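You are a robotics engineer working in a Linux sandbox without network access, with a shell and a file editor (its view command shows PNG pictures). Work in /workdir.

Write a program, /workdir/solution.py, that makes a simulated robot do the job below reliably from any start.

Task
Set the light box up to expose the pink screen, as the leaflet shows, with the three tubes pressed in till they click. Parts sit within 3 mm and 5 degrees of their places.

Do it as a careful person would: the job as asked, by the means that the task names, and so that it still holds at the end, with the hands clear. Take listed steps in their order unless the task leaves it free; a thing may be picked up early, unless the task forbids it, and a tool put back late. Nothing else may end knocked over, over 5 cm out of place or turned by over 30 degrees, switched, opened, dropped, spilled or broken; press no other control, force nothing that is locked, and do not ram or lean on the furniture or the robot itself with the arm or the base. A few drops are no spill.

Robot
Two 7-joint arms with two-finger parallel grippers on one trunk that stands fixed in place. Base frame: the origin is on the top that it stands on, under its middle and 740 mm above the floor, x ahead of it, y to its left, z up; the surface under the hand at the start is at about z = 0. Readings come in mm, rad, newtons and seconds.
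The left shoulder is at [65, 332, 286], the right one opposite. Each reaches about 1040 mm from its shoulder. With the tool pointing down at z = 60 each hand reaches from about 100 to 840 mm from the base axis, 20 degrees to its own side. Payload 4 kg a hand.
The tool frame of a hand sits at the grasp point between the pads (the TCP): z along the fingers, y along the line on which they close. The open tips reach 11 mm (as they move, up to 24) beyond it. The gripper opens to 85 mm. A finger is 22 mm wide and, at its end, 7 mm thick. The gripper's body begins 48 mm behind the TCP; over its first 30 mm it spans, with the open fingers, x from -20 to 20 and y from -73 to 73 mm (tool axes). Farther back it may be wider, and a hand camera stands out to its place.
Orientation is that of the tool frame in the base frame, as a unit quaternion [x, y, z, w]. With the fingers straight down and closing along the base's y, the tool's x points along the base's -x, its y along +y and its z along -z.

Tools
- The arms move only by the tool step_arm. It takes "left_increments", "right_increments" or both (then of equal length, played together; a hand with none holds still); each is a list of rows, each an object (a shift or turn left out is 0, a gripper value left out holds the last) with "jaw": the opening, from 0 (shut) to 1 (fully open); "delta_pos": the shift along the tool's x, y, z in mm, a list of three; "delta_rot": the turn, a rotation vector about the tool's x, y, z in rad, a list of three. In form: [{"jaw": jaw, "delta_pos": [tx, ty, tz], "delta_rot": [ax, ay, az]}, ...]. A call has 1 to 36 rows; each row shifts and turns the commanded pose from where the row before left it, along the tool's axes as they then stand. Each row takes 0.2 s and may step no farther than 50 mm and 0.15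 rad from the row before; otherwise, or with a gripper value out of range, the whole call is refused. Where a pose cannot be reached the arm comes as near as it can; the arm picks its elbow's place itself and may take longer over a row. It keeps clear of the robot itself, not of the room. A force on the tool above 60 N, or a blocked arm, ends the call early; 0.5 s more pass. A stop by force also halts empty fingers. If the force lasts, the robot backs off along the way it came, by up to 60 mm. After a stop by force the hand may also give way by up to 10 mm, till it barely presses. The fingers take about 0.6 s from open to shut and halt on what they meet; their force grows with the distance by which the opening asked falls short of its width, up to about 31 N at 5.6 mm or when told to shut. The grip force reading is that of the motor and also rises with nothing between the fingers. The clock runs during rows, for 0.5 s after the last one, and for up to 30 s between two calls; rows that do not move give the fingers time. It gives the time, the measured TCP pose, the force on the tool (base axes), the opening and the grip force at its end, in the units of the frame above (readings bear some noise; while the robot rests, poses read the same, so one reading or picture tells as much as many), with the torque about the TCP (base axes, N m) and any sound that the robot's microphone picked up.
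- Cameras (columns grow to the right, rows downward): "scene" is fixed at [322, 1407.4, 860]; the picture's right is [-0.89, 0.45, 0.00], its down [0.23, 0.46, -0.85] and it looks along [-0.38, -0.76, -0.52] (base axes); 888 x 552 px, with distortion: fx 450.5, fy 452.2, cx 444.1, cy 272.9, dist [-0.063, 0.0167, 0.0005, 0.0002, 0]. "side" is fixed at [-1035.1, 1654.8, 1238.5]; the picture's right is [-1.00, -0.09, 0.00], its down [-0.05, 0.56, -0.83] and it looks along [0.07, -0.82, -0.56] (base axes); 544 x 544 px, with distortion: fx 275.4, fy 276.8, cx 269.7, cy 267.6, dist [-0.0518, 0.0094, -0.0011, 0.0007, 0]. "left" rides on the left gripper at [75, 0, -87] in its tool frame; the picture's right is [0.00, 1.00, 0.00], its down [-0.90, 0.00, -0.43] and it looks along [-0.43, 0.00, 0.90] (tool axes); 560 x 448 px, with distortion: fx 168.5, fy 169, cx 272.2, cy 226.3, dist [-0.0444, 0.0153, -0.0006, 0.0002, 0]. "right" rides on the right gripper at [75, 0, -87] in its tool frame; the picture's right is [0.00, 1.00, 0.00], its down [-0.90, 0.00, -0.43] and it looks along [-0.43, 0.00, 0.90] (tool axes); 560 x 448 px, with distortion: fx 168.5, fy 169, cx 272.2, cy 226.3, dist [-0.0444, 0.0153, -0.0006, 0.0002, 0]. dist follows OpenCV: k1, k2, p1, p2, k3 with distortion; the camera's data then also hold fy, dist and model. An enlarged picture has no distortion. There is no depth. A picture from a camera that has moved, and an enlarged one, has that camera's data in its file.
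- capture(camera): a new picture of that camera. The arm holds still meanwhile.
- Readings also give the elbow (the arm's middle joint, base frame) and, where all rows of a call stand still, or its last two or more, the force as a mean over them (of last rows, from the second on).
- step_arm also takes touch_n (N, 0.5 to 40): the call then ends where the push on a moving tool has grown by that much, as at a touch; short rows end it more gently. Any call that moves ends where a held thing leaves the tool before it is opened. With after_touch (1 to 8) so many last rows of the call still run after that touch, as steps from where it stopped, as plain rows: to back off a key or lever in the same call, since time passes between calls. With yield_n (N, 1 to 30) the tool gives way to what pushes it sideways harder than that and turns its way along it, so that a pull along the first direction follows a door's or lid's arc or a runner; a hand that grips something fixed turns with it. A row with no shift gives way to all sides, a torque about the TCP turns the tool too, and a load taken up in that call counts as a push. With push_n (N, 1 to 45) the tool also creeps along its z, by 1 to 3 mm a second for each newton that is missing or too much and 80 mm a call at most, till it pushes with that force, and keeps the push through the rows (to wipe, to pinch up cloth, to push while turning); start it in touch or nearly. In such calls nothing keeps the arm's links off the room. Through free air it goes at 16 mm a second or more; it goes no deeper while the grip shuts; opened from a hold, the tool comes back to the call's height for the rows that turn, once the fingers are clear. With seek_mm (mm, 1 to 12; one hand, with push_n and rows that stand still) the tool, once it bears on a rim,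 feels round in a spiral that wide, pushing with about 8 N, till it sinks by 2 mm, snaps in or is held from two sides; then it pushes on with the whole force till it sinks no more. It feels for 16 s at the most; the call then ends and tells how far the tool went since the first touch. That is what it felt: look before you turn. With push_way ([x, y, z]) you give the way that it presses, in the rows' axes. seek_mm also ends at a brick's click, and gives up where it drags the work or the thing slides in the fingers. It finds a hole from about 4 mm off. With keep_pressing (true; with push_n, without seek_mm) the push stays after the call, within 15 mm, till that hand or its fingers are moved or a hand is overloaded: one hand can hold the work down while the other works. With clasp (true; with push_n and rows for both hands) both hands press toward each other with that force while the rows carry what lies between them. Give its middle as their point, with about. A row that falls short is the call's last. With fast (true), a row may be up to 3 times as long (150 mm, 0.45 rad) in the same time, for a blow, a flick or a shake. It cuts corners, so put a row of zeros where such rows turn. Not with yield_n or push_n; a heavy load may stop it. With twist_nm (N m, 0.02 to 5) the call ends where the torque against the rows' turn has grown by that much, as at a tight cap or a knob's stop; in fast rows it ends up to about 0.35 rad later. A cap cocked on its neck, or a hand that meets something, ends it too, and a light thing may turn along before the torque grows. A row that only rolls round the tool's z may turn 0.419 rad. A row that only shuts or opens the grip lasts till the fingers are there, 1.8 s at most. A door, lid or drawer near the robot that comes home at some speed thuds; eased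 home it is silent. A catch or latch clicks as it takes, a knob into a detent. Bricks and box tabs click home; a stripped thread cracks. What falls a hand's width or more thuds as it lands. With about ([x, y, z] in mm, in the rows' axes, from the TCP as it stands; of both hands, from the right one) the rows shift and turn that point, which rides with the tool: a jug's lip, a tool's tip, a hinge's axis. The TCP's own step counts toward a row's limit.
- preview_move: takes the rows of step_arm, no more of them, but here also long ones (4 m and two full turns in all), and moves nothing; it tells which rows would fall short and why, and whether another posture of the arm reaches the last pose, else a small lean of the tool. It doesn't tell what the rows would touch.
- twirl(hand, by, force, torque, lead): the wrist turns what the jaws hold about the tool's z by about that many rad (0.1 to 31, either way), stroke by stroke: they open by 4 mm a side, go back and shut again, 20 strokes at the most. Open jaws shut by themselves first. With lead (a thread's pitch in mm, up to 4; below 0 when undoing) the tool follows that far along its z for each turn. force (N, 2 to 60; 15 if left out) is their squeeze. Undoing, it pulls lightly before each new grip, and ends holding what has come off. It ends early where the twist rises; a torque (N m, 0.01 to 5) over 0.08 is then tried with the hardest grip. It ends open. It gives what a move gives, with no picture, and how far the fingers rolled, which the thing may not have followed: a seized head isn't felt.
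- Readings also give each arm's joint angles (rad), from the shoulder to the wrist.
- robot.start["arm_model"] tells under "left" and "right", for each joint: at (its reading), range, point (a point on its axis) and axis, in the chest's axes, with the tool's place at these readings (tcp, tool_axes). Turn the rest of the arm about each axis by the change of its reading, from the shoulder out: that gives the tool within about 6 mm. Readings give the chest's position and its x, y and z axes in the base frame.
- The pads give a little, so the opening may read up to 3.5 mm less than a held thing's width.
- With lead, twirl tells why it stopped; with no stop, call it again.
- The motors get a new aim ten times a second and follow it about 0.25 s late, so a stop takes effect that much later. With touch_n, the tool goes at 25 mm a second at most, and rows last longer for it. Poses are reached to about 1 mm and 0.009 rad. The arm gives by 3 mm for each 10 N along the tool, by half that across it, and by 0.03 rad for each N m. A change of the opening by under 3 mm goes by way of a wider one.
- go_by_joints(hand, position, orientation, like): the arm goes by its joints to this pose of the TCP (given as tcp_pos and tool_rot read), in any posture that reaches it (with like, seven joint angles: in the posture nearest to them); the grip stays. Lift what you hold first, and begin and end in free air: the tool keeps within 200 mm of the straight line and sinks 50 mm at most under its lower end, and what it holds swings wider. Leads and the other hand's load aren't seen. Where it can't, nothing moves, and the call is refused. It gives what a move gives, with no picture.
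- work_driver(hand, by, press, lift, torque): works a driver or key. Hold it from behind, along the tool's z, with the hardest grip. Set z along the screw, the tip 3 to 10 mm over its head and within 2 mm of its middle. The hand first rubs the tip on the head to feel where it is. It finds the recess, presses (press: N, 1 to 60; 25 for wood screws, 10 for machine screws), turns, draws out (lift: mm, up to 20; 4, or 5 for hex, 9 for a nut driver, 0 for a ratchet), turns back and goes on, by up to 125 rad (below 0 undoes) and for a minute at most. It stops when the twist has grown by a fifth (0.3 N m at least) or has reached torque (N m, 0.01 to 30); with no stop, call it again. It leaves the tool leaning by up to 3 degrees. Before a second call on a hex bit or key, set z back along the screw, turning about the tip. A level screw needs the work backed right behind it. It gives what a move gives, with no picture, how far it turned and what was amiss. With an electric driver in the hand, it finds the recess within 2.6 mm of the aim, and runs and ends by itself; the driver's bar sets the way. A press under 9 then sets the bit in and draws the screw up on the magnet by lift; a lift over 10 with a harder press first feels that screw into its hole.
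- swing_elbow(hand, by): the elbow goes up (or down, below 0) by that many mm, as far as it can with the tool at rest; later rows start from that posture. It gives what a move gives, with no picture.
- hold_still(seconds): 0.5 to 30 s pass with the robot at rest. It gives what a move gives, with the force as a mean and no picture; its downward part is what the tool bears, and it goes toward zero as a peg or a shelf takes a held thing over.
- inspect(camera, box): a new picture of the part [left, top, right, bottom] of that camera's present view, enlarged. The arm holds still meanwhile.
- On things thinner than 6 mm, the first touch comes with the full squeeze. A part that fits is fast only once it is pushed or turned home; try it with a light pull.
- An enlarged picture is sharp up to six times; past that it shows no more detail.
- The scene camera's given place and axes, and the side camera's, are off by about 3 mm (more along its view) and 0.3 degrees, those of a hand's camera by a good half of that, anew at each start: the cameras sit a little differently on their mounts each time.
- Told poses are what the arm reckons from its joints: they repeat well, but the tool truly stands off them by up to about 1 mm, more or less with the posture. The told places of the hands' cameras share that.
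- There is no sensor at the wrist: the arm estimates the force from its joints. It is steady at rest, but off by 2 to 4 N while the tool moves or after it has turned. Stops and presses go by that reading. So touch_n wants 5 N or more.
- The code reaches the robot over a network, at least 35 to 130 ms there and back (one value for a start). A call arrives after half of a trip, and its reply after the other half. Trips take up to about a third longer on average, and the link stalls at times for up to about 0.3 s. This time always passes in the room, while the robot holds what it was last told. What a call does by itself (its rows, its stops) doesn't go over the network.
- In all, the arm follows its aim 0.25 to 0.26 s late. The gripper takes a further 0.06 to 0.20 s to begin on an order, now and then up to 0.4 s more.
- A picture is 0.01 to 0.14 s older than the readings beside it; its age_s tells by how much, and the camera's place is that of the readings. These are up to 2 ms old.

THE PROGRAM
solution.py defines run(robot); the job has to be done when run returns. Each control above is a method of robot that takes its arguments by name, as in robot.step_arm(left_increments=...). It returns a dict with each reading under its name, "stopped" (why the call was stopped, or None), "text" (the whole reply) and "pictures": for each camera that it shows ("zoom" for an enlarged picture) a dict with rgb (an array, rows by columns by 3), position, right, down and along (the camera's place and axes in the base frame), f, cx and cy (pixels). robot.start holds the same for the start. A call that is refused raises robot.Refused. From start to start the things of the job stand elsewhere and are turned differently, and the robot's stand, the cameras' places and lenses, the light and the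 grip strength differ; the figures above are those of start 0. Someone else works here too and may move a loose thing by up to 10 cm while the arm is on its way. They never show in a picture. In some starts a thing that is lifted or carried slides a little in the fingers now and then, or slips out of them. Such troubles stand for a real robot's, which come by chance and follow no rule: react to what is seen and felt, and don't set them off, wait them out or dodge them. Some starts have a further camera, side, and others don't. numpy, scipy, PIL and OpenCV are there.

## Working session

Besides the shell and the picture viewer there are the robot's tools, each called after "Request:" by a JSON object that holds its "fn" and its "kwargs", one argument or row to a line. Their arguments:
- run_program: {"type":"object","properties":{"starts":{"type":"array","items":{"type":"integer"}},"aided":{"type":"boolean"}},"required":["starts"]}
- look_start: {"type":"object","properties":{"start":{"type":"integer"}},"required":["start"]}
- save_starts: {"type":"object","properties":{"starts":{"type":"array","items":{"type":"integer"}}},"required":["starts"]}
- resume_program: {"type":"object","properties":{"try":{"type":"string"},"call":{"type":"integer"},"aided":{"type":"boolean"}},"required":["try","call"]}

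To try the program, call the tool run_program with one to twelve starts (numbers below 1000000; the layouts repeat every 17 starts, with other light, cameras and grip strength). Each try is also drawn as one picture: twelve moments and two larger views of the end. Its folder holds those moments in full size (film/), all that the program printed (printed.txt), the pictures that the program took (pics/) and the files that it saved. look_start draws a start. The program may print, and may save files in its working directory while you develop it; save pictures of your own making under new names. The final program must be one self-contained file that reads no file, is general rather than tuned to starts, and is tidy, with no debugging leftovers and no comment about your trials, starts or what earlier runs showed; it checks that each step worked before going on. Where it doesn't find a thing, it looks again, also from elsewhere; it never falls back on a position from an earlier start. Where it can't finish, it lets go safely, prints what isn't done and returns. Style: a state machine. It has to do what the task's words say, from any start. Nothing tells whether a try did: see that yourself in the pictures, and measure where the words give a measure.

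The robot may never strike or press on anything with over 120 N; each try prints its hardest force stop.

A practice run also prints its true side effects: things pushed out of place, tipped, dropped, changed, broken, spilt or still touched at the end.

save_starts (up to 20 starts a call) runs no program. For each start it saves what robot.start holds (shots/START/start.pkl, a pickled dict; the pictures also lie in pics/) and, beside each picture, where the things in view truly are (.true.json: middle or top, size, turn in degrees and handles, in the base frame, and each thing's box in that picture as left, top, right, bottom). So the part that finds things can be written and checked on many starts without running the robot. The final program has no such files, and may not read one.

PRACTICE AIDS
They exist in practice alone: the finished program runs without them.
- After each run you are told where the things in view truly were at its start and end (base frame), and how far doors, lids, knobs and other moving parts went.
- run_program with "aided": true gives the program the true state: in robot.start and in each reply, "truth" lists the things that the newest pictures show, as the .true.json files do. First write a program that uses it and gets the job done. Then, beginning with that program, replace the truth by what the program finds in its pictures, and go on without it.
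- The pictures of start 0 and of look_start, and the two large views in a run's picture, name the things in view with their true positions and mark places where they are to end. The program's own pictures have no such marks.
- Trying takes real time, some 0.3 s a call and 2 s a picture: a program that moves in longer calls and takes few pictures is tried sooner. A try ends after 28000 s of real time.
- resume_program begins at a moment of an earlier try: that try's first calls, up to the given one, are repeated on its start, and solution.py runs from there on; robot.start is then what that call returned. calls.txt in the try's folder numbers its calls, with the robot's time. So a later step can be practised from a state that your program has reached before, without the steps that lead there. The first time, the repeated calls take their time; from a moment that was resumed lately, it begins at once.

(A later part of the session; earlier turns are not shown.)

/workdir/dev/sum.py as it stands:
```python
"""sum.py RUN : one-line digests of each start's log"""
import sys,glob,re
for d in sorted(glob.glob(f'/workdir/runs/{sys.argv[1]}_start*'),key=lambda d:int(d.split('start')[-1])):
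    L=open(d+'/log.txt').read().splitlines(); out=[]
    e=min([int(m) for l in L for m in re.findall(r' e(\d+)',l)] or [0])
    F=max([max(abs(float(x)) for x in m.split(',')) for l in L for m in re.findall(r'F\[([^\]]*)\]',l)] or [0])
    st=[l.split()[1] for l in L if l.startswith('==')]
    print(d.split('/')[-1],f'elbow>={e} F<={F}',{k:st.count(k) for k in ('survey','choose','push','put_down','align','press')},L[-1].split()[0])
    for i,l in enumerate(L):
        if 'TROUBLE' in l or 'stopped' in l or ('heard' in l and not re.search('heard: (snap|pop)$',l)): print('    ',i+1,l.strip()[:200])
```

Request:
{"fn": "run_program", "kwargs": {
  "starts": [2,10,8,9,11,12]
}}

```text
start 2: the program ran to its end; ended at 508 s after 357 calls; force stops 0; side effects: none; picture: runs/020_start2/film.png
truly, at the start (base frame, mm): framed film glass middle [433.0, 153.0, 17.0], turned -91.0 degrees; coated screen middle [437.0, -420.0, 21.0], turned -90.0 degrees; pressure pad middle [154.0, -166.0, 34.0], turned 71.0 degrees; ring weight middle [248.0, -359.0, 23.0], turned 96.0 degrees; ring weight middle [199.0, -446.0, 21.0], turned -25.0 degrees; lamp tube middle [135.0, 157.0, 8.0], turned 142.0 degrees; lamp tube middle [179.0, -13.0, 8.0], turned -36.0 degrees; lamp tube middle [317.0, 155.0, 23.0], turned -91.0 degrees; light box leaflet middle [652.0, -129.0, 133.0], turned -90.0 degrees; pad board middle [362.0, -420.0, 5.0], turned -90.0 degrees; yellow towel middle [618.0, -511.0, 26.0], its own corners [[628.0, -523.0, 3.0], [631.0, -621.0, 28.0], [616.0, -594.0, 52.0], [680.0, -398.0, 10.0]], 21% lying open; light box middle [361.0, -135.0, 33.0], turned -90.0 degrees; tube board middle [368.0, 154.0, 12.0], turned -91.0 degrees;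 folded green shorts middle [367.0, -820.0, 24.0], turned -89.0 degrees; folded green shorts middle [359.0, -823.0, 8.0], turned -91.0 degrees; green shorts middle [622.0, -791.0, 33.0], its own corners (two of the hem, then the upper outer ends) [[571.0, -778.0, 1.0], [581.0, -898.0, 1.0], [691.0, -920.0, 4.0], [713.0, -773.0, 4.0]], the middle of its top edge [641.0, -869.0, 2.0], 17% lying open
truly, at the end (base frame, mm): framed film glass middle [361.0, -134.0, 60.0], turned -90.0 degrees; coated screen middle [362.0, -135.0, 69.0], turned -90.0 degrees; pressure pad middle [361.0, -135.0, 92.0], turned 90.0 degrees; ring weight middle [361.0, -98.0, 100.0], turned -177.0 degrees; ring weight middle [362.0, -173.0, 100.0], turned 73.0 degrees; lamp tube middle [317.0, -135.0, 30.0], turned -90.0 degrees; lamp tube middle [361.0, -135.0, 30.0], turned -90.0 degrees; lamp tube middle [405.0, -135.0, 30.0], turned -90.0 degrees; folded blue t-shirt middle [130.0, 595.0, 31.0], turned -89.0 degrees; folded blue t-shirt middle [140.0, 599.0, 10.0], turned -91.0 degrees; blue t-shirt middle [380.0, 482.0, 36.0], its own corners (two of the hem, then the upper outer ends) [[301.0, 483.0, 2.0], [373.0, 493.0, 2.0], [428.0, 390.0, 1.0], [325.0, 565.0, 1.0]], the middle of its top edge [463.0, 469.0, 5.0], 19% lying open; white tray middle [98.0, -830.0, 18.0], turned -90.0 degrees
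the tube is in place
the tube is in place
the tube is in place
the film glass is in place
the screen is in place
the pad is in place
the ring is in place
the ring is in place
the light box is set up

start 10: the program ran to its end; ended at 2002 s after 958 calls; force stops 0; side effects: none; picture: runs/020_start10/film.png
truly, at the start (base frame, mm): framed film glass middle [499.0, 480.0, 17.0], turned -179.0 degrees; coated screen middle [442.0, -161.0, 21.0], turned -95.0 degrees; pressure pad middle [238.0, -86.0, 43.0], turned 19.0 degrees; ring weight middle [182.0, 72.0, 14.0], turned -72.0 degrees; ring weight middle [48.0, -188.0, 14.0], turned 57.0 degrees; lamp tube middle [376.0, 308.0, 8.0], turned 179.0 degrees; lamp tube middle [269.0, 455.0, 23.0], turned -90.0 degrees; lamp tube middle [181.0, 463.0, 13.0], turned -58.0 degrees; blue t-shirt middle [380.0, 782.0, 36.0], its own corners (two of the hem, then the upper outer ends) [[301.0, 782.0, 2.0], [373.0, 793.0, 2.0], [428.0, 690.0, 1.0], [326.0, 865.0, 1.0]], the middle of its top edge [463.0, 769.0, 5.0], 19% lying open; light box middle [361.0, 165.0, 33.0], turned -90.0 degrees; tube board middle [362.0, 455.0, 12.0], turned -90.0 degrees; pad board middle [367.0, -154.0, 5.0], turned -95.0 degrees; light box leaflet middle [648.0, 170.0, 133.0], turned -90.0 degrees; yellow towel middle [618.0, -211.0, 26.0], its own corners [[628.0, -223.0, 3.0], [631.0, -322.0, 28.0], [616.0, -295.0, 52.0], [680.0, -98.0, 10.0]], 21% lying open
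truly, at the end (base frame, mm): framed film glass middle [452.0, 405.0, 17.0], turned -94.0 degrees; coated screen middle [442.0, -161.0, 21.0], turned -95.0 degrees; pressure pad middle [238.0, -86.0, 43.0], turned 19.0 degrees; ring weight middle [182.0, 72.0, 14.0], turned -72.0 degrees; ring weight middle [48.0, -188.0, 14.0], turned 57.0 degrees; lamp tube middle [317.0, 165.0, 30.0], turned 90.0 degrees; lamp tube middle [405.0, 165.0, 30.0], turned -90.0 degrees; lamp tube middle [361.0, 165.0, 30.0], turned 90.0 degrees; white tray middle [98.0, -530.0, 18.0], turned -90.0 degrees; folded green shorts middle [367.0, -520.0, 24.0], turned -89.0 degrees; folded green shorts middle [359.0, -523.0, 8.0], turned -91.0 degrees; tube board middle [357.0, 452.0, 12.0], turned -90.0 degrees
carry: stopped in row 9 (left hand): the held thing left the tool; the commanded pose is now the measured one
the tube is in place
the tube is in place
push: go_by_joints was refused: it found no way there; nothing moved
approach: the tube is not in sight
the tube is in place
carry: stopped in row 10 (left hand): the held thing left the tool; the commanded pose is now the measured one
carry: stopped in row 6 (left hand): the held thing left the tool; the commanded pose is now the measured one
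align: stopped in row 1 (left hand): the held thing left the tool; the commanded pose is now the measured one
align: stopped in row 1 (left hand): the held thing left the tool; the commanded pose is now the measured one
align: the light box cannot be made out
put_back: stopped in row 18 (left hand): the held thing left the tool; the commanded pose is now the measured one
carry: the film glass has left the fingers
recover: stopped in row 1 (left hand): the held thing left the tool; the commanded pose is now the measured one
carry: stopped in row 7 (left hand): the held thing left the tool; the commanded pose is now the measured one
carry: the film glass has left the fingers
recover: stopped in row 1 (left hand): the held thing left the tool; the commanded pose is now the measured one
carry: stopped in row 5 (left hand): the held thing left the tool; the commanded pose is now the measured one
survey: go_by_joints was refused: it found no way there; nothing moved
carry: stopped in row 6 (left hand): the held thing left the tool; the commanded pose is now the measured one
not done: film glass, screen, pad, ring, ring

start 8: the program ran to its end; ended at 514 s after 360 calls; force stops 0; side effects: none; picture: runs/020_start8/film.png
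truly, at the start (base frame, mm): framed film glass middle [441.0, 358.0, 17.0], turned -91.0 degrees; coated screen middle [423.0, -180.0, 21.0], turned 14.0 degrees; pressure pad middle [173.0, -106.0, 41.0], turned 122.0 degrees; ring weight middle [241.0, -256.0, 23.0], turned -124.0 degrees; ring weight middle [467.0, -323.0, 23.0], turned 147.0 degrees; lamp tube middle [221.0, 125.0, 8.0], turned 89.0 degrees; lamp tube middle [166.0, 257.0, 8.0], turned 104.0 degrees; lamp tube middle [263.0, 289.0, 17.0], turned 96.0 degrees; pad board middle [361.0, -217.0, 5.0], turned -88.0 degrees; light box leaflet middle [648.0, 70.0, 133.0], turned -90.0 degrees; light box middle [361.0, 65.0, 33.0], turned -90.0 degrees; tube board middle [376.0, 359.0, 12.0], turned -91.0 degrees; yellow towel middle [618.0, -311.0, 26.0], its own corners [[628.0, -323.0, 3.0], [631.0, -422.0, 28.0], [616.0, -395.0, 52.0], [680.0, -198.0, 10.0]], 21% lying open
truly, at the end (base frame, mm): framed film glass middle [361.0, 64.0, 60.0], turned -90.0 degrees; coated screen middle [361.0, 64.0, 69.0], turned -90.0 degrees; pressure pad middle [361.0, 64.0, 92.0], turned 90.0 degrees; ring weight middle [361.0, 25.0, 100.0], turned -33.0 degrees; ring weight middle [362.0, 102.0, 100.0], turned -122.0 degrees; lamp tube middle [317.0, 65.0, 30.0], turned 90.0 degrees; lamp tube middle [405.0, 65.0, 30.0], turned 90.0 degrees; lamp tube middle [361.0, 65.0, 30.0], turned 90.0 degrees; white tray middle [98.0, -630.0, 18.0], turned -90.0 degrees; folded blue t-shirt middle [130.0, 795.0, 31.0], turned -89.0 degrees; folded blue t-shirt middle [140.0, 799.0, 10.0], turned -91.0 degrees; folded green shorts middle [367.0, -620.0, 24.0], turned -89.0 degrees; folded green shorts middle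 [359.0, -623.0, 8.0], turned -91.0 degrees; blue t-shirt middle [380.0, 682.0, 36.0], its own corners (two of the hem, then the upper outer ends) [[301.0, 682.0, 2.0], [373.0, 693.0, 2.0], [428.0, 590.0, 1.0], [326.0, 765.0, 1.0]], the middle of its top edge [463.0, 669.0, 5.0], 19% lying open
the tube is in place
the tube is in place
the tube is in place
the film glass is in place
the screen is in place
the pad is in place
the ring is in place
the ring is in place
the light box is set up

start 9: the program ran to its end; ended at 1811 s after 884 calls; force stops 0; side effects: none; picture: runs/020_start9/film.png
truly, at the start (base frame, mm): framed film glass middle [460.0, 535.0, 17.0], turned -164.0 degrees; coated screen middle [443.0, -100.0, 21.0], turned -89.0 degrees; pressure pad middle [238.0, -67.0, 43.0], turned 11.0 degrees; ring weight middle [89.0, -84.0, 14.0], turned 174.0 degrees; ring weight middle [297.0, -216.0, 23.0], turned 60.0 degrees; lamp tube middle [249.0, 414.0, 17.0], turned -90.0 degrees; lamp tube middle [190.0, 203.0, 8.0], turned 163.0 degrees; lamp tube middle [142.0, 483.0, 8.0], turned 38.0 degrees; light box middle [361.0, 165.0, 33.0], turned -90.0 degrees; pad board middle [368.0, -101.0, 5.0], turned -89.0 degrees; tube board middle [362.0, 455.0, 12.0], turned -90.0 degrees; light box leaflet middle [648.0, 170.0, 133.0], turned -90.0 degrees; yellow towel middle [618.0, -211.0, 26.0], its own corners [[628.0, -223.0, 3.0], [631.0, -322.0, 28.0], [616.0, -295.0, 52.0], [680.0, -98.0, 10.0]], 21% lying open; blue t-shirt middle [380.0, 782.0, 36.0], its own corners (two of the hem, then the upper outer ends) [[301.0, 782.0, 2.0], [373.0, 793.0, 2.0], [428.0, 690.0, 1.0], [326.0, 865.0, 1.0]], the middle of its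 top edge [463.0, 769.0, 5.0], 19% lying open
truly, at the end (base frame, mm): framed film glass middle [361.0, 163.0, 60.0], turned -90.0 degrees; coated screen middle [443.0, -100.0, 21.0], turned -89.0 degrees; pressure pad middle [238.0, -67.0, 43.0], turned 11.0 degrees; ring weight middle [89.0, -84.0, 14.0], turned 174.0 degrees; ring weight middle [297.0, -216.0, 23.0], turned 60.0 degrees; lamp tube middle [405.0, 163.0, 30.0], turned -90.0 degrees; lamp tube middle [361.0, 163.0, 30.0], turned -90.0 degrees; lamp tube middle [317.0, 163.0, 30.0], turned -90.0 degrees; white tray middle [98.0, -530.0, 18.0], turned -90.0 degrees; folded green shorts middle [367.0, -520.0, 24.0], turned -89.0 degrees; tube board middle [328.0, 421.0, 12.0], turned -85.0 degrees; folded green shorts middle [359.0, -523.0, 8.0], turned -91.0 degrees
the tube is in place
the tube is in place
the tube is in place
carry: stopped in row 17 (left hand): the held thing left the tool; the commanded pose is now the measured one
align: the light box cannot be made out
put_back: stopped in row 17 (left hand): the held thing left the tool; the commanded pose is now the measured one
carry: stopped in row 7 (left hand): the held thing left the tool; the commanded pose is now the measured one
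carry: stopped in row 6 (left hand): the held thing left the tool; the commanded pose is now the measured one
carry: stopped in row 7 (left hand): the held thing left the tool; the commanded pose is now the measured one
carry: stopped in row 7 (left hand): the held thing left the tool; the commanded pose is now the measured one
carry: stopped in row 6 (left hand): the held thing left the tool; the commanded pose is now the measured one
carry: stopped in row 7 (left hand): the held thing left the tool; the commanded pose is now the measured one
carry: stopped in row 6 (left hand): the held thing left the tool; the commanded pose is now the measured one
carry: stopped in row 8 (left hand): the held thing left the tool; the commanded pose is now the measured one
align: stopped in row 1 (left hand): the held thing left the tool; the commanded pose is now the measured one
not done: film glass, screen, pad, ring, ring

start 11: the program ran to its end; ended at 534 s after 359 calls; force stops 0; side effects: none; picture: runs/020_start11/film.png
truly, at the start (base frame, mm): framed film glass middle [429.0, 312.0, 17.0], turned -89.0 degrees; coated screen middle [406.0, -340.0, 21.0], turned -80.0 degrees; pressure pad middle [177.0, -64.0, 34.0], turned -110.0 degrees; ring weight middle [140.0, -420.0, 14.0], turned 27.0 degrees; ring weight middle [254.0, -301.0, 23.0], turned -170.0 degrees; lamp tube middle [158.0, 315.0, 8.0], turned 89.0 degrees; lamp tube middle [180.0, 76.0, 8.0], turned -148.0 degrees; lamp tube middle [298.0, 252.0, 23.0], turned -93.0 degrees; tube board middle [349.0, 249.0, 12.0], turned -93.0 degrees; light box leaflet middle [631.0, -13.0, 133.0], turned -89.0 degrees; light box middle [361.0, -35.0, 33.0], turned -90.0 degrees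; pad board middle [332.0, -353.0, 5.0], turned -80.0 degrees; yellow towel middle [618.0, -411.0, 26.0], its own corners [[628.0, -423.0, 3.0], [631.0, -522.0, 28.0], [616.0, -495.0, 52.0], [680.0, -298.0, 10.0]], 21% lying open
truly, at the end (base frame, mm): framed film glass middle [360.0, -35.0, 60.0], turned -90.0 degrees; coated screen middle [361.0, -36.0, 69.0], turned 90.0 degrees; pressure pad middle [362.0, -36.0, 92.0], turned 90.0 degrees; ring weight middle [362.0, 2.0, 100.0], turned 27.0 degrees; ring weight middle [361.0, -74.0, 100.0], turned -170.0 degrees; lamp tube middle [361.0, -35.0, 30.0], turned -90.0 degrees; folded blue t-shirt middle [130.0, 695.0, 31.0], turned -89.0 degrees; folded blue t-shirt middle [140.0, 699.0, 10.0], turned -91.0 degrees; white tray middle [98.0, -730.0, 18.0], turned -90.0 degrees; blue t-shirt middle [380.0, 582.0, 36.0], its own corners (two of the hem, then the upper outer ends) [[301.0, 582.0, 2.0], [373.0, 593.0, 2.0], [428.0, 490.0, 1.0], [326.0, 665.0, 1.0]], the middle of its top edge [463.0, 569.0, 5.0], 19% lying open
the tube is in place
the tube is in place
the tube is in place
the film glass is in place
the screen is in place
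the pad is in place
the ring is in place
the ring is in place
the light box is set up

start 12: the program ran to its end; ended at 1492 s after 743 calls; force stops 0; side effects: none; picture: runs/020_start12/film.png
truly, at the start (base frame, mm): framed film glass middle [425.0, 262.0, 17.0], turned -91.0 degrees; coated screen middle [426.0, -322.0, 21.0], turned -87.0 degrees; pressure pad middle [179.0, -114.0, 34.0], turned -110.0 degrees; ring weight middle [212.0, -262.0, 23.0], turned 74.0 degrees; ring weight middle [485.0, -146.0, 14.0], turned 166.0 degrees; lamp tube middle [143.0, 256.0, 13.0], turned 1.0 degrees; lamp tube middle [195.0, 334.0, 15.0], turned -172.0 degrees; lamp tube middle [158.0, 58.0, 8.0], turned 57.0 degrees; light box middle [361.0, -35.0, 33.0], turned -90.0 degrees; light box leaflet middle [648.0, -22.0, 133.0], turned -92.0 degrees; tube board middle [360.0, 262.0, 12.0], turned -91.0 degrees; pad board middle [351.0, -326.0, 5.0], turned -87.0 degrees; yellow towel middle [618.0, -411.0, 26.0], its own corners [[628.0, -423.0, 3.0], [631.0, -522.0, 28.0], [616.0, -495.0, 52.0], [680.0, -298.0, 10.0]], 21% lying open
truly, at the end (base frame, mm): framed film glass middle [361.0, -36.0, 60.0], turned -90.0 degrees; coated screen middle [361.0, -35.0, 69.0], turned 90.0 degrees; pressure pad middle [361.0, -36.0, 92.0], turned -90.0 degrees; ring weight middle [212.0, -262.0, 23.0], turned 74.0 degrees; ring weight middle [516.0, -130.0, 19.0], turned -172.0 degrees; lamp tube middle [317.0, -35.0, 30.0], turned -90.0 degrees; lamp tube middle [361.0, -35.0, 30.0], turned 90.0 degrees; folded blue t-shirt middle [130.0, 695.0, 31.0], turned -89.0 degrees; folded blue t-shirt middle [140.0, 699.0, 10.0], turned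 -91.0 degrees; white tray middle [98.0, -730.0, 18.0], turned -90.0 degrees; blue t-shirt middle [380.0, 582.0, 36.0], its own corners (two of the hem, then the upper outer ends) [[301.0, 582.0, 2.0], [373.0, 593.0, 2.0], [428.0, 490.0, 1.0], [326.0, 665.0, 1.0]], the middle of its top edge [463.0, 569.0, 5.0], 19% lying open
the tube is in place
the tube is in place
the tube is in place
the film glass is in place
the screen is in place
the pad is in place
carry: stopped in row 14 (right hand): the held thing left the tool; the commanded pose is now the measured one
push: no way to get at the ring
survey: not found: ring
survey: not found: ring
approach: the ring is not in sight
survey: not found: ring
survey: not found: ring
push: no way to get at the ring
survey: not found: ring
approach: the ring is not in sight
approach: the ring is not in sight
survey: not found: ring
approach: the ring is not in sight
push: no way to get at the ring
approach: the ring is not in sight
not done: ring, ring
```

```bash
cd /workdir; python dev/sum.py 020; grep -n -E "^==|TROUBLE|plan |BELIEF|left the" runs/020_start9/log.txt | sed -n '28,110p' | cut -c1-200
```

```text
020_start2 elbow>=482 F<=14.5 {'survey': 1, 'choose': 9, 'push': 0, 'put_down': 0, 'align': 8, 'press': 3} 507.5
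020_start8 elbow>=495 F<=11.5 {'survey': 1, 'choose': 10, 'push': 0, 'put_down': 0, 'align': 8, 'press': 2} 514.2
020_start9 elbow>=428 F<=11.7 {'survey': 12, 'choose': 18, 'push': 0, 'put_down': 0, 'align': 5, 'press': 3} 1810.9
     207 302.8 l step 17 [437.4, 164.4, 120.8] F[-0.1, -1.0, -0.6] w0.0 q3=0.4 q7=-1.8 e654 stopped in row 17 (left hand): the held thing left the tool; the commanded pose is now the measured one
     208 !! TROUBLE stopped in row 17 (left hand): the held thing left the tool; the commanded pose is now the measured one
     263 !! TROUBLE the light box cannot be made out
     266 442.3 l step 17 [491.8, 433.2, 115.0] F[0.2, 0.6, -1.3] w0.0 q3=0.1 q7=-1.3 e622 stopped in row 17 (left hand): the held thing left the tool; the commanded pose is now the measured one
     319 579.0 l step 17 [504.1, 372.8, 120.8] F[0.7, -1.4, -2.5] w0.0 q3=0.0 q7=-1.4 e644 stopped in row 7 (left hand): the held thing left the tool; the commanded pose is now the measured one
     320 !! TROUBLE stopped in row 7 (left hand): the held thing left the tool; the commanded pose is now the measured one
     372 710.3 l step 16 [507.6, 376.2, 122.1] F[-0.3, 0.8, -1.4] w0.0 q3=0.0 q7=-1.4 e644 stopped in row 6 (left hand): the held thing left the tool; the commanded pose is now the measured one
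     373 !! TROUBLE stopped in row 6 (left hand): the held thing left the tool; the commanded pose is now the measured one
     427 841.4 l step 17 [510.5, 373.0, 121.8] F[-1.4, -0.9, 0.4] w0.0 q3=-0.1 q7=2.0 e635 stopped in row 7 (left hand): the held thing left the tool; the commanded pose is now the measured one
     428 !! TROUBLE stopped in row 7 (left hand): the held thing left the tool; the commanded pose is now the measured one
     480 981.1 l step 18 [355.2, 390.5, 121.8] F[0.8, 1.7, -0.2] w0.0 q3=0.5 q7=2.2 e687 stopped in row 7 (left hand): the held thing left the tool; the commanded pose is now the measured one
     481 !! TROUBLE stopped in row 7 (left hand): the held thing left the tool; the commanded pose is now the measured one
     533 1120.0 l step 17 [345.5, 384.6, 121.6] F[-2.0, 0.0, -0.3] w0.0 q3=0.0 q7=-1.3 e692 stopped in row 6 (left hand): the held thing left the tool; the commanded pose is now the measured one
     534 !! TROUBLE stopped in row 6 (left hand): the held thing left the tool; the commanded pose is now the measured one
     586 1247.6 l step 17 [492.5, 375.0, 120.4] F[1.4, -1.4, 1.6] w0.0 q3=-0.0 q7=1.6 e647 stopped in row 7 (left hand): the held thing left the tool; the commanded pose is now the measured one
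     587 !! TROUBLE stopped in row 7 (left hand): the held thing left the tool; the commanded pose is now the measured one
     639 1379.6 l step 15 [342.7, 370.0, 99.5] F[2.1, 0.0, -1.2] w0.0 q3=0.0 q7=1.7 e685 stopped in row 6 (left hand): the held thing left the tool; the commanded pose is now the measured one
     640 !! TROUBLE stopped in row 6 (left hand): the held thing left the tool; the commanded pose is now the measured one
     692 1517.5 l step 17 [487.6, 350.7, 124.7] F[-2.2, 2.3, -1.0] w0.0 q3=0.1 q7=-1.9 e650 stopped in row 8 (left hand): the held thing left the tool; the commanded pose is now the measured one
     693 !! TROUBLE stopped in row 8 (left hand): the held thing left the tool; the commanded pose is now the measured one
     759 1654.9 l step 1 [446.4, 162.5, 105.3] F[-0.7, -1.0, -2.6] w0.0 q3=0.2 q7=-1.8 e602 stopped in row 1 (left hand): the held thing left the tool; the commanded pose is now the measured one
     760 !! TROUBLE stopped in row 1 (left hand): the held thing left the tool; the commanded pose is now the measured one
020_start10 elbow>=514 F<=15.5 {'survey': 14, 'choose': 21, 'push': 2, 'put_down': 0, 'align': 6, 'press': 2} 2001.5
     40 111.8 l step 36 [275.7, 437.8, 99.6] F[-0.7, -1.1, -1.3] w0.0 q3=-0.1 q7=-0.4 e681 stopped in row 9 (left hand): the held thing left the tool; the commanded pose is now the measured one
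     41 !! TROUBLE stopped in row 9 (left hand): the held thing left the tool; the commanded pose is now the measured one
     179 !! TROUBLE go_by_joints was refused: it found no way there; nothing moved
     236 !! TROUBLE the tube is not in sight
     343 712.3 l step 28 [490.5, 361.3, 121.9] F[-0.1, 1.2, -1.1] w0.0 q3=0.1 q7=-0.3 e654 stopped in row 10 (left hand): the held thing left the tool; the commanded pose is now the measured one
     344 !! TROUBLE stopped in row 10 (left hand): the held thing left the tool; the commanded pose is now the measured one
     398 854.8 l step 15 [487.3, 322.4, 120.4] F[1.7, 0.2, -0.2] w0.0 q3=0.1 q7=-0.6 e653 stopped in row 6 (left hand): the held thing left the tool; the commanded pose is now the measured one
     399 !! TROUBLE stopped in row 6 (left hand): the held thing left the tool; the commanded pose is now the measured one
     461 994.3 l step 1 [442.2, 162.5, 107.5] F[-0.5, -0.3, -1.7] w0.0 q3=0.5 q7=-1.7 e623 stopped in row 1 (left hand): the held thing left the tool; the commanded pose is now the measured one
     462 !! TROUBLE stopped in row 1 (left hand): the held thing left the tool; the commanded pose is now the measured one
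     534 1130.3 l step 1 [446.2, 163.5, 104.8] F[-0.9, -1.2, -2.6] w0.0 q3=0.0 q7=-1.9 e583 stopped in row 1 (left hand): the held thing left the tool; the commanded pose is now the measured one
     535 !! TROUBLE stopped in row 1 (left hand): the held thing left the tool; the commanded pose is now the measured one
     609 !! TROUBLE the light box cannot be made out
     612 1297.1 l step 18 [518.1, 434.9, 105.8] F[-0.2, -0.5, -6.9] w0.0 q3=-0.0 q7=1.8 e632 stopped in row 18 (left hand): the held thing left the tool; the commanded pose is now the measured one
     666 !! TROUBLE the film glass has left the fingers
     668 1442.4 l step 4 [527.9, 429.0, 69.1] F[0.7, -1.3, 1.1] w0.0 q3=0.0 q7=-1.4 e612 stopped in row 1 (left hand): the held thing left the tool; the commanded pose is now the measured one
     669 !! TROUBLE stopped in row 1 (left hand): the held thing left the tool; the commanded pose is now the measured one
     722 1563.7 l step 18 [516.2, 383.6, 121.7] F[1.4, -1.2, 0.5] w0.0 q3=-0.0 q7=1.7 e640 stopped in row 7 (left hand): the held thing left the tool; the commanded pose is now the measured one
     723 !! TROUBLE stopped in row 7 (left hand): the held thing left the tool; the commanded pose is now the measured one
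     773 !! TROUBLE the film glass has left the fingers
     775 1701.4 l step 4 [533.3, 405.8, 69.8] F[0.4, 0.9, 1.0] w0.0 q3=0.0 q7=-1.1 e600 stopped in row 1 (left hand): the held thing left the tool; the commanded pose is now the measured one
     776 !! TROUBLE stopped in row 1 (left hand): the held thing left the tool; the commanded pose is now the measured one
     829 1826.4 l step 15 [527.9, 381.1, 122.3] F[-0.2, 0.2, -0.3] w0.0 q3=-0.0 q7=1.9 e627 stopped in row 5 (left hand): the held thing left the tool; the commanded pose is now the measured one
     830 !! TROUBLE stopped in row 5 (left hand): the held thing left the tool; the commanded pose is now the measured one
     842 !! TROUBLE go_by_joints was refused: it found no way there; nothing moved
     892 1993.0 l step 18 [384.2, 396.7, 122.3] F[-1.4, 0.5, -2.1] w0.0 q3=-0.0 q7=1.8 e681 stopped in row 6 (left hand): the held thing left the tool; the commanded pose is now the measured one
     893 !! TROUBLE stopped in row 6 (left hand): the held thing left the tool; the commanded pose is now the measured one
020_start11 elbow>=477 F<=13.8 {'survey': 1, 'choose': 9, 'push': 0, 'put_down': 0, 'align': 8, 'press': 3} 534.4
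020_start12 elbow>=438 F<=15.3 {'survey': 15, 'choose': 16, 'push': 3, 'put_down': 0, 'align': 6, 'press': 3} 1491.6
     350 460.7 r step 19 [468.1, -45.2, 142.4] F[-1.6, 0.1, -1.0] w0.0 q3=-0.3 q7=-0.2 e629 stopped in row 14 (right hand): the held thing left the tool; the commanded pose is now the measured one
     351 !! TROUBLE stopped in row 14 (right hand): the held thing left the tool; the commanded pose is now the measured one
     377 !! TROUBLE no way to get at the ring
     397 !! TROUBLE not found: ring
     418 !! TROUBLE not found: ring
     447 !! TROUBLE the ring is not in sight
     468 !! TROUBLE not found: ring
     489 !! TROUBLE not found: ring
     514 !! TROUBLE no way to get at the ring
     534 !! TROUBLE not found: ring
     566 !! TROUBLE the ring is not in sight
     596 !! TROUBLE the ring is not in sight
     617 !! TROUBLE not found: ring
     646 !! TROUBLE the ring is not in sight
     672 !! TROUBLE no way to get at the ring
     700 !! TROUBLE the ring is not in sight
140:== grip tube cpu 23
146:== carry tube cpu 23
150:== align tube cpu 24
159:== seat tube cpu 24
164:== release tube cpu 24
168:== press tube cpu 24
172:== release tube cpu 24
174:== check tube cpu 24
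181:== choose tube cpu 24
182:   plan film glass [458.9 536.    7.3] yaw -164.0 tilt 1.1 sc 0.79 left cost 0.0 at [ 0.  79.   6.6] lean 0 open 28  [360.3 166.5  50.8]
183:== sight_pins film glass cpu 25
190:== approach film glass cpu 25
199:== grip film glass cpu 28
204:== carry film glass cpu 28
207:  302.8 l step 17 [437.4, 164.4, 120.8] F[-0.1, -1.0, -0.6] w0.0 q3=0.4 q7=-1.8 e654 stopped in row 17 (left hand): the held thing left the tool; the commanded pose is now the measured one
208:!! TROUBLE stopped in row 17 (left hand): the held thing left the tool; the commanded pose is now the measured one
209:== recover film glass cpu 29
212:== survey film glass cpu 29
233:   BELIEF [([368.0, 193.0, 66.0], -94, 3, 0.73)]
234:== choose film glass cpu 60
235:   plan film glass [367.9 193.7  57.9] yaw -93.9 tilt 3.2 sc 0.73 left cost 0.4 at [ 0.  79.   6.6] lean 0 open 28  [360.6 166.   51.6]
236:== sight_pins film glass cpu 60
243:== approach film glass cpu 60
250:== grip film glass cpu 63
255:== carry film glass cpu 63
259:== align film glass cpu 63
263:!! TROUBLE the light box cannot be made out
264:== recover film glass cpu 64
266:  442.3 l step 17 [491.8, 433.2, 115.0] F[0.2, 0.6, -1.3] w0.0 q3=0.1 q7=-1.3 e622 stopped in row 17 (left hand): the held thing left the tool; the commanded pose is now the measured one
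271:== survey film glass cpu 64
292:   BELIEF [([438.0, 425.0, 16.0], -90, 0, 0.83)]
293:== choose film glass cpu 93
294:   plan film glass [438.3 424.7   8.5] yaw -90.1 tilt 0.4 sc 0.83 left cost 0.4 at [ 0.  79.   6.6] lean 0 open 28  [360.7 165.6  51.5]
295:== sight_pins film glass cpu 93
302:== approach film glass cpu 94
311:== grip film glass cpu 97
316:== carry film glass cpu 97
319:  579.0 l step 17 [504.1, 372.8, 120.8] F[0.7, -1.4, -2.5] w0.0 q3=0.0 q7=-1.4 e644 stopped in row 7 (left hand): the held thing left the tool; the commanded pose is now the measured one
320:!! TROUBLE stopped in row 7 (left hand): the held thing left the tool; the commanded pose is now the measured one
321:== recover film glass cpu 97
324:== survey film glass cpu 97
345:   BELIEF [([437.0, 406.0, 16.0], -91, 0, 0.82)]
346:== choose film glass cpu 126
347:   plan film glass [436.5 405.9   8.5] yaw -91.1 tilt 0.3 sc 0.82 left cost 0.4 at [ 0.  79.   6.6] lean 0 open 28  [360.6 165.7  51.6]
348:== sight_pins film glass cpu 126
355:== approach film glass cpu 127
364:== grip film glass cpu 130
369:== carry film glass cpu 130
372:  710.3 l step 16 [507.6, 376.2, 122.1] F[-0.3, 0.8, -1.4] w0.0 q3=0.0 q7=-1.4 e644 stopped in row 6 (left hand): the held thing left the tool; the commanded pose is now the measured one
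373:!! TROUBLE stopped in row 6 (left hand): the held thing left the tool; the commanded pose is now the measured one
374:== recover film glass cpu 131
377:== survey film glass cpu 131
398:   BELIEF [([440.0, 406.0, 17.0], -93, 0, 0.76)]
399:== choose film glass cpu 159
400:   plan film glass [440.4 405.6   9.1] yaw -92.5 tilt 0.5 sc 0.76 left cost 1.0 at [ 1.5 79.   8.9] lean 12 open 28  [360.7 165.8  52.3]
401:== sight_pins film glass cpu 160
408:== approach film glass cpu 161
417:== grip film glass cpu 164
424:== carry film glass cpu 164
427:  841.4 l step 17 [510.5, 373.0, 121.8] F[-1.4, -0.9, 0.4] w0.0 q3=-0.1 q7=2.0 e635 stopped in row 7 (left hand): the held thing left the tool; the commanded pose is now the measured one
428:!! TROUBLE stopped in row 7 (left hand): the held thing left the tool; the commanded pose is now the measured one
429:== recover film glass cpu 164
432:== survey film glass cpu 164
453:   BELIEF [([442.0, 409.0, 16.0], -102, 0, 0.85)]
454:== choose film glass cpu 193
455:   plan film glass [442.1 408.6   8.4] yaw -102.0 tilt 0.3 sc 0.85 left cost 1.5 at [ -0.  -79.    6.6] lean 0 open 28  [360.5 165.6  51.9]
456:== sight_pins film glass cpu 194
463:== approach film glass cpu 194
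472:== grip film glass cpu 197
477:== carry film glass cpu 197
480:  981.1 l step 18 [355.2, 390.5, 121.8] F[0.8, 1.7, -0.2] w0.0 q3=0.5 q7=2.2 e687 stopped in row 7 (left hand): the held thing left the tool; the commanded pose is now the measured one
481:!! TROUBLE stopped in row 7 (left hand): the held thing left the tool; the commanded pose is now the measured one
482:== recover film glass cpu 198
485:== survey film glass cpu 198
506:   BELIEF [([433.0, 407.0, 16.0], -95, 0, 0.85)]
507:== choose film glass cpu 224
508:   plan film glass [432.5 407.    8.4] yaw -94.6 tilt 0.4 sc 0.85 left cost 1.7 at [  0.  -79.    6.6] lean 0 open 28  [360.4 165.4  51.7]
509:== sight_pins film glass cpu 224
516:== approach film glass cpu 225
525:== grip film glass cpu 227
530:== carry film glass cpu 227
533:  1120.0 l step 17 [345.5, 384.6, 121.6] F[-2.0, 0.0, -0.3] w0.0 q3=0.0 q7=-1.3 e692 stopped in row 6 (left hand): the held thing left the tool; the commanded pose is now the measured one
534:!! TROUBLE stopped in row 6 (left hand): the held thing left the tool; the commanded pose is now the measured one
```

View /workdir/runs/020_start9/film.png

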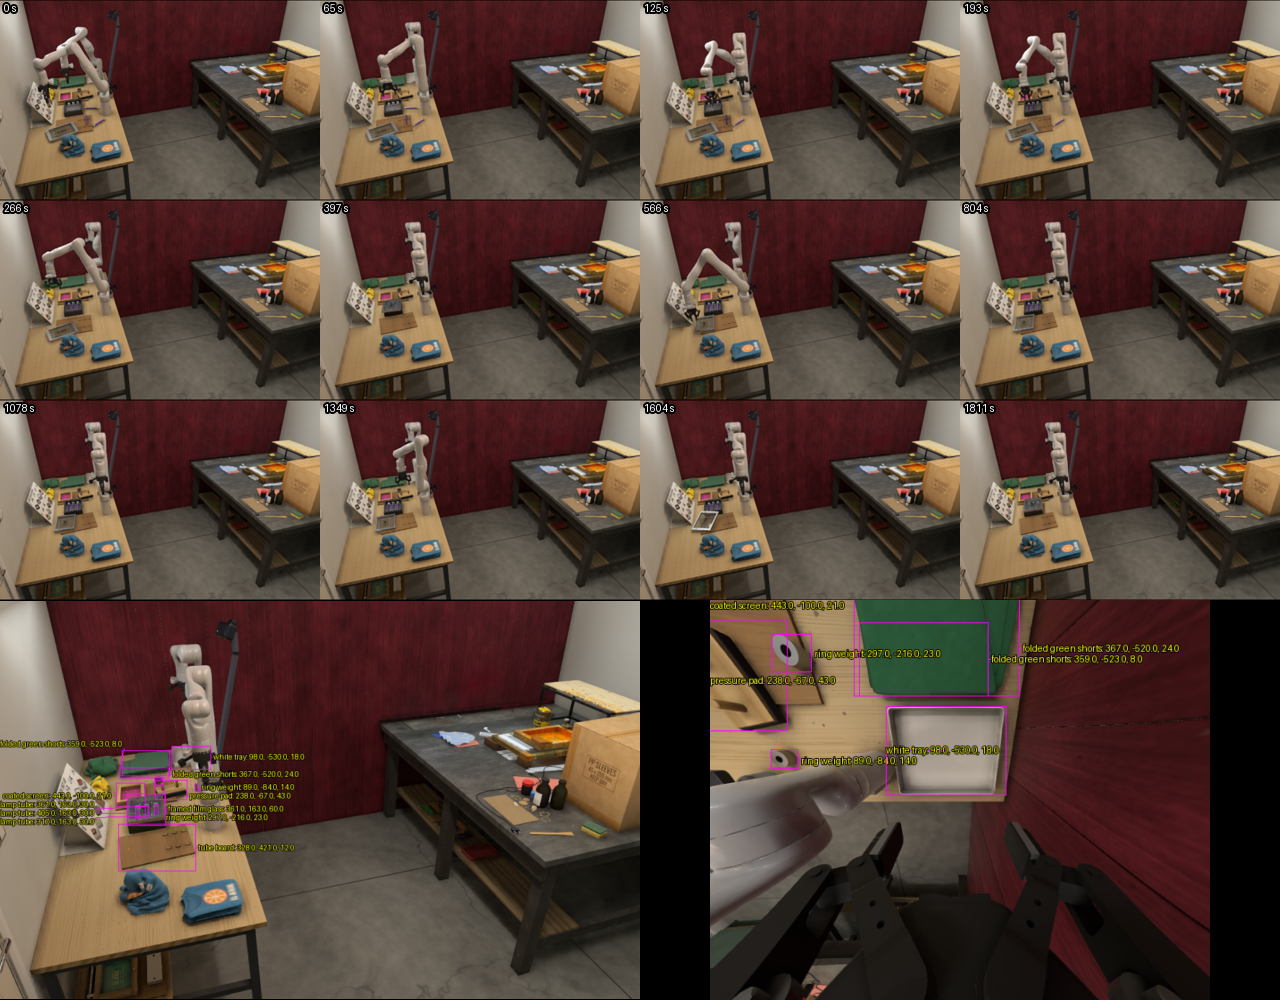

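```bash
cd /workdir; sed -n '199,208p;250,266p;311,320p' runs/020_start9/log.txt | cut -c1-220; for r in runs/020_start{2,8,11,12,10} runs/019_start{1,6,7,13}; do echo $r; grep -A12 "== grip film" $r/log.txt | grep -E "2J|held" | head -4| cut -c1-200; done; head -5 runs/020_start9/calls.txt; ls runs/020_start9 | grep -v "^v[0-9]"
```

```text
== grip film glass cpu 28
  291.0 l step 1 [482.1, 460.2, 71.2] F[0.2, 0.4, -2.3] w27.9 q3=-0.0 q7=0.0 e625 
  293.8 l step 11 T6 [481.2, 459.8, 39.9] F[0.9, -0.3, 0.6] w27.6 q3=-0.0 q7=0.0 e609 
  295.2 l step 2J [481.1, 459.9, 39.9] F[0.0, -0.7, 0.2] w12.0 q3=-0.0 q7=0.0 e609 
  296.8 l step 5 [481.6, 459.0, 69.9] F[-0.5, -0.9, -5.4] w12.3 q3=-0.0 q7=0.0 e624 
== carry film glass cpu 28
   fit#59 held v[45] film glass [459.3 535.7  38.3] yaw -164.3 tilt 1.6 sc 0.24 d [ 0.3 -0.8  0.8] [-1.  -0.5  0. ]
   fit#60 held v[45] film glass [458.5 536.   38.3] yaw -164.5 tilt 5.4 sc 0.38 d [ 1.  -1.3  0.8] [-2.9 -3.9 -0.2]
  302.8 l step 17 [437.4, 164.4, 120.8] F[-0.1, -1.0, -0.6] w0.0 q3=0.4 q7=-1.8 e654 stopped in row 17 (left hand): the held thing left the tool; the commanded pose is now the measured one
!! TROUBLE stopped in row 17 (left hand): the held thing left the tool; the commanded pose is now the measured one
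== grip film glass cpu 63
  425.0 l step 1 [447.0, 184.6, 120.1] F[1.6, -0.4, 3.5] w27.9 q3=0.0 q7=-1.9 e655 
  427.8 l step 11 T6 [447.1, 185.7, 88.7] F[-0.7, 0.6, 0.6] w27.9 q3=0.0 q7=-1.9 e643 
  429.2 l step 2J [447.1, 185.6, 88.7] F[-1.2, 0.5, -3.0] w12.0 q3=0.0 q7=-1.9 e643 
  430.8 l step 5 [447.0, 185.9, 119.1] F[0.2, 0.7, -5.2] w13.2 q3=0.0 q7=-1.9 e656 
== carry film glass cpu 63
   fit#75 held v[61] film glass [367.9 192.3  85.4] yaw -93.8 tilt 1.5 sc 0.36 d [ 1.2 -0.2 -2.2] [ 1.  -3.7  0.1]
   fit#76 held v[61] film glass [367.3 188.1  92.4] yaw -93.4 tilt 2.5 sc 0.34 d [ 5.1 -0.5  4.9] [-1.6 -4.7  0.3]
  433.4 l step 3 [439.2, 164.8, 118.4] F[-1.1, 1.9, -5.3] w13.2 q3=0.1 q7=-2.0 e652 
== align film glass cpu 63
   fit#77 held v[62] film glass [359.4 166.2  85.8] yaw -89.7 tilt 0.5 sc 0.38 d [-0.4 -0.1 -0.7] [ 0.3 -0.3 -0.1]
   fit#78 held v[62] film glass [362.9 168.3  72.2] yaw -89.5 tilt 9.9 sc 0.74 d [ -2.4   3.4 -14.3] [ 9.   3.5 -0.2]
   fit#79 align v[62] light box [359.8 165.2  -1.1] yaw -89.8 tilt 0.1 sc 0.27 d [ 0.9  0.1 -0. ] [ 0.  -0.1 -0.2]
!! TROUBLE the light box cannot be made out
== recover film glass cpu 64
  437.4 l step 5 [439.4, 164.4, 143.3] F[-2.4, -0.2, -5.9] w14.1 q3=0.1 q7=-2.0 e660 
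  442.3 l step 17 [491.8, 433.2, 115.0] F[0.2, 0.6, -1.3] w0.0 q3=0.1 q7=-1.3 e622 stopped in row 17 (left hand): the held thing left the tool; the commanded pose is now the measured one
== grip film glass cpu 97
  569.5 l step 1 [517.1, 424.3, 70.8] F[-0.6, 0.9, 0.9] w27.6 q3=0.0 q7=-1.3 e616 
  572.3 l step 11 T6 [517.7, 423.9, 39.0] F[1.0, -1.6, -0.7] w27.6 q3=0.0 q7=-1.3 e600 
  573.7 l step 2J [517.5, 424.0, 38.9] F[-0.1, -1.2, -1.3] w12.0 q3=0.0 q7=-1.3 e601 
  575.3 l step 5 [517.8, 423.5, 69.2] F[-0.8, -0.4, -7.3] w12.3 q3=0.0 q7=-1.3 e616 
== carry film glass cpu 97
   fit#94 held v[78] film glass [439.3 423.2  34.7] yaw -89.8 tilt 2.2 sc 0.56 d [ 0.5  0.8 -4. ] [ 2.3 -0.4  0.4]
   fit#95 held v[78] film glass [439.7 424.3  29.8] yaw -89.9 tilt 4.2 sc 0.74 d [-0.7  1.2 -8.9] [ 4.5 -0.   0.2]
  579.0 l step 17 [504.1, 372.8, 120.8] F[0.7, -1.4, -2.5] w0.0 q3=0.0 q7=-1.4 e644 stopped in row 7 (left hand): the held thing left the tool; the commanded pose is now the measured one
!! TROUBLE stopped in row 7 (left hand): the held thing left the tool; the commanded pose is now the measured one
runs/020_start2
  269.4 l step 2J [511.7, 151.1, 39.6] F[-0.2, 0.7, 1.8] w11.9 q3=0.0 q7=1.2 e593 
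   fit#59 held v[45] film glass [432.8 152.4  37.4] yaw -91.0 tilt 0.4 sc 0.85 d [ 0.2  0.1 -1.1] [ 0.7  0.1 -0. ]
   fit#60 held v[45] film glass [432.8 152.4  37.4] yaw -91.0 tilt 0.4 sc 0.85 d [ 0.2  0.1 -1.1] [ 0.6  0.1 -0. ]
   fit#61 held v[46] film glass [ 360.1 -135.3   85. ] yaw -89.9 tilt 0.2 sc 0.83 d [ 0.1  0.1 -0.6] [ 0.3  0.  -0. ]
runs/020_start8
  272.9 l step 2J [520.4, 357.6, 39.1] F[-1.9, -1.3, 0.5] w12.0 q3=0.0 q7=-1.5 e603 
   fit#62 held v[48] film glass [442.2 357.9  35.3] yaw -90.8 tilt 1.7 sc 0.83 d [ 0.2  0.5 -2.8] [ 1.6 -0.   0.1]
   fit#63 held v[48] film glass [442.2 358.   35. ] yaw -90.7 tilt 1.5 sc 0.83 d [ 0.1  0.5 -3.1] [ 1.4 -0.   0.2]
   fit#64 held v[49] film glass [360.7  66.1  84.4] yaw -89.7 tilt 0.6 sc 0.78 d [-0.2  0.  -0.9] [ 0.2 -0.1  0.1]
runs/020_start11
  283.8 l step 2J [507.4, 312.1, 40.0] F[-0.1, -1.2, 0.5] w12.0 q3=0.0 q7=-1.6 e609 
   fit#59 held v[45] film glass [429.3 312.3  34.3] yaw -89.2 tilt 2.2 sc 0.79 d [-0.1  0.5 -4.4] [ 2.2 -0.3  0.2]
   fit#60 held v[45] film glass [429.2 312.5  33.6] yaw -89.1 tilt 1.7 sc 0.81 d [-0.3  0.5 -5. ] [ 1.8 -0.2  0.3]
   fit#61 held v[46] film glass [359.7 -34.   84.5] yaw -90.1 tilt 0.9 sc 0.80 d [-0.1  0.2 -1. ] [0.4 0.  0. ]
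runs/020_start12
  292.5 l step 2J [505.1, 261.0, 39.6] F[1.0, 0.1, 2.3] w12.0 q3=0.0 q7=-1.7 e608 
   fit#65 held v[50] film glass [426.7 261.4  37.1] yaw -90.6 tilt 1.6 sc 0.82 d [ 0.1  0.4 -2.9] [ 1.5 -0.2  0.2]
   fit#66 held v[50] film glass [426.6 261.6  36.6] yaw -90.6 tilt 1.3 sc 0.84 d [-0.1  0.3 -3.4] [ 1.1 -0.1  0.2]
   fit#67 held v[51] film glass [360.8 -35.1  83.9] yaw -89.8 tilt 0.9 sc 0.79 d [-0.2  0.  -0.8] [ 0.2 -0.1  0.1]
runs/020_start10
  706.4 l step 2J [500.5, 401.6, 39.6] F[-1.4, 1.9, 0.3] w12.1 q3=-0.0 q7=0.1 e609 
   fit#100 held v[81] film glass [498.  480.2  35.9] yaw -179.0 tilt 3.2 sc 0.33 d [ 0.5 -0.3 -1.9] [ 0.6 -3.  -0.1]
   fit#101 held v[81] film glass [497.7 479.9  35.8] yaw -178.8 tilt 4.4 sc 0.32 d [ 0.7 -0.  -2. ] [ 1.6 -3.9  0.1]
  712.3 l step 28 [490.5, 361.3, 121.9] F[-0.1, 1.2, -1.1] w0.0 q3=0.1 q7=-0.3 e654 stopped in row 10 (left hand): the held thing left the tool; the commanded pose is now the measured one
runs/019_start1
  300.6 l step 2J [515.4, 351.3, 39.7] F[-0.2, -2.6, 0.3] w12.0 q3=0.0 q7=-1.6 e606 
   fit#59 held v[45] film glass [437.7 343.1  36.8] yaw 96.5 tilt 0.7 sc 0.82 d [ 0.5 -0.3 -1.8] [-0.7  0.  -0. ]
   fit#60 held v[45] film glass [437.7 343.2  36.3] yaw 96.6 tilt 0.4 sc 0.84 d [ 0.6 -0.2 -2.2] [-0.3 -0.1  0. ]
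   fit#61 held v[46] film glass [360.3  65.1  85.4] yaw -89.8 tilt 1.1 sc 0.82 d [-0.   0.1 -0.8] [-0.4 -0.   0. ]
runs/019_start6
  331.1 l step 2J [428.2, 596.4, 38.3] F[-0.6, 0.6, -0.3] w12.0 q3=0.0 q7=0.6 e605 
   fit#68 held v[54] film glass [432.7 518.4  33.3] yaw 3.0 tilt 2.0 sc 0.75 d [ 0.8  0.5 -4.3] [1.9 0.2 0.1]
   fit#69 held v[54] film glass [432.9 518.4  32.6] yaw 2.9 tilt 1.5 sc 0.78 d [ 1.   0.5 -5. ] [ 1.4  0.1 -0.1]
   fit#70 held v[55] film glass [360.3 165.   84.2] yaw -90.0 tilt 0.5 sc 0.80 d [ 0.1  0.1 -0.7] [ 0.3  0.2 -0. ]
runs/019_start7
  324.0 l step 2J [478.2, 393.8, 39.3] F[-0.4, -0.1, -0.2] w12.1 q3=0.0 q7=-0.1 e612 
   fit#69 held v[52] film glass [496.1 317.6  36.4] yaw 13.6 tilt 2.6 sc 0.76 d [ 0.   0.3 -2.6] [ 1.1 -0.  -0.3]
   fit#70 held v[52] film glass [496.2 317.6  35.9] yaw 13.6 tilt 2.5 sc 0.80 d [ 0.2  0.3 -3.1] [ 0.8 -0.1 -0.3]
   fit#71 held v[53] film glass [361.7 -34.1  86.4] yaw -89.9 tilt 0.7 sc 0.80 d [ 0.1  0.1 -0.8] [ 0.5  0.1 -0. ]
runs/019_start13
  342.3 l step 2J [569.8, 325.4, 36.4] F[-2.2, 0.5, 0.0] w12.1 q3=0.0 q7=-1.6 e578 
   fit#66 held v[50] film glass [491.9 319.2  36.3] yaw -86.3 tilt 0.9 sc 0.80 d [-0.2  0.2 -1. ] [ 0.3 -0.   0.1]
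   fit#67 held v[50] film glass [491.8 319.3  35.9] yaw -86.3 tilt 1.0 sc 0.81 d [-0.3  0.2 -1.3] [0.1 0.  0.1]
   fit#68 held v[51] film glass [360.4 -35.   85.9] yaw -89.8 tilt 0.0 sc 0.81 d [-0.1  0.  -0.5] [0.1 0.  0. ]
1 12.1 s go_by_joints
2 26.3 s go_by_joints
3 27.4 s hold_still
4 27.6 s capture
5 29.7 s go_by_joints
calls.txt
film
film.png
fits.pkl
log.txt
pics
printed.txt
solution.py
world01.pkl
world02.pkl
world03.pkl
world04.pkl
world05.pkl
world06.pkl
world07.pkl
world08.pkl
world09.pkl
world10.pkl
world11.pkl
world12.pkl
```

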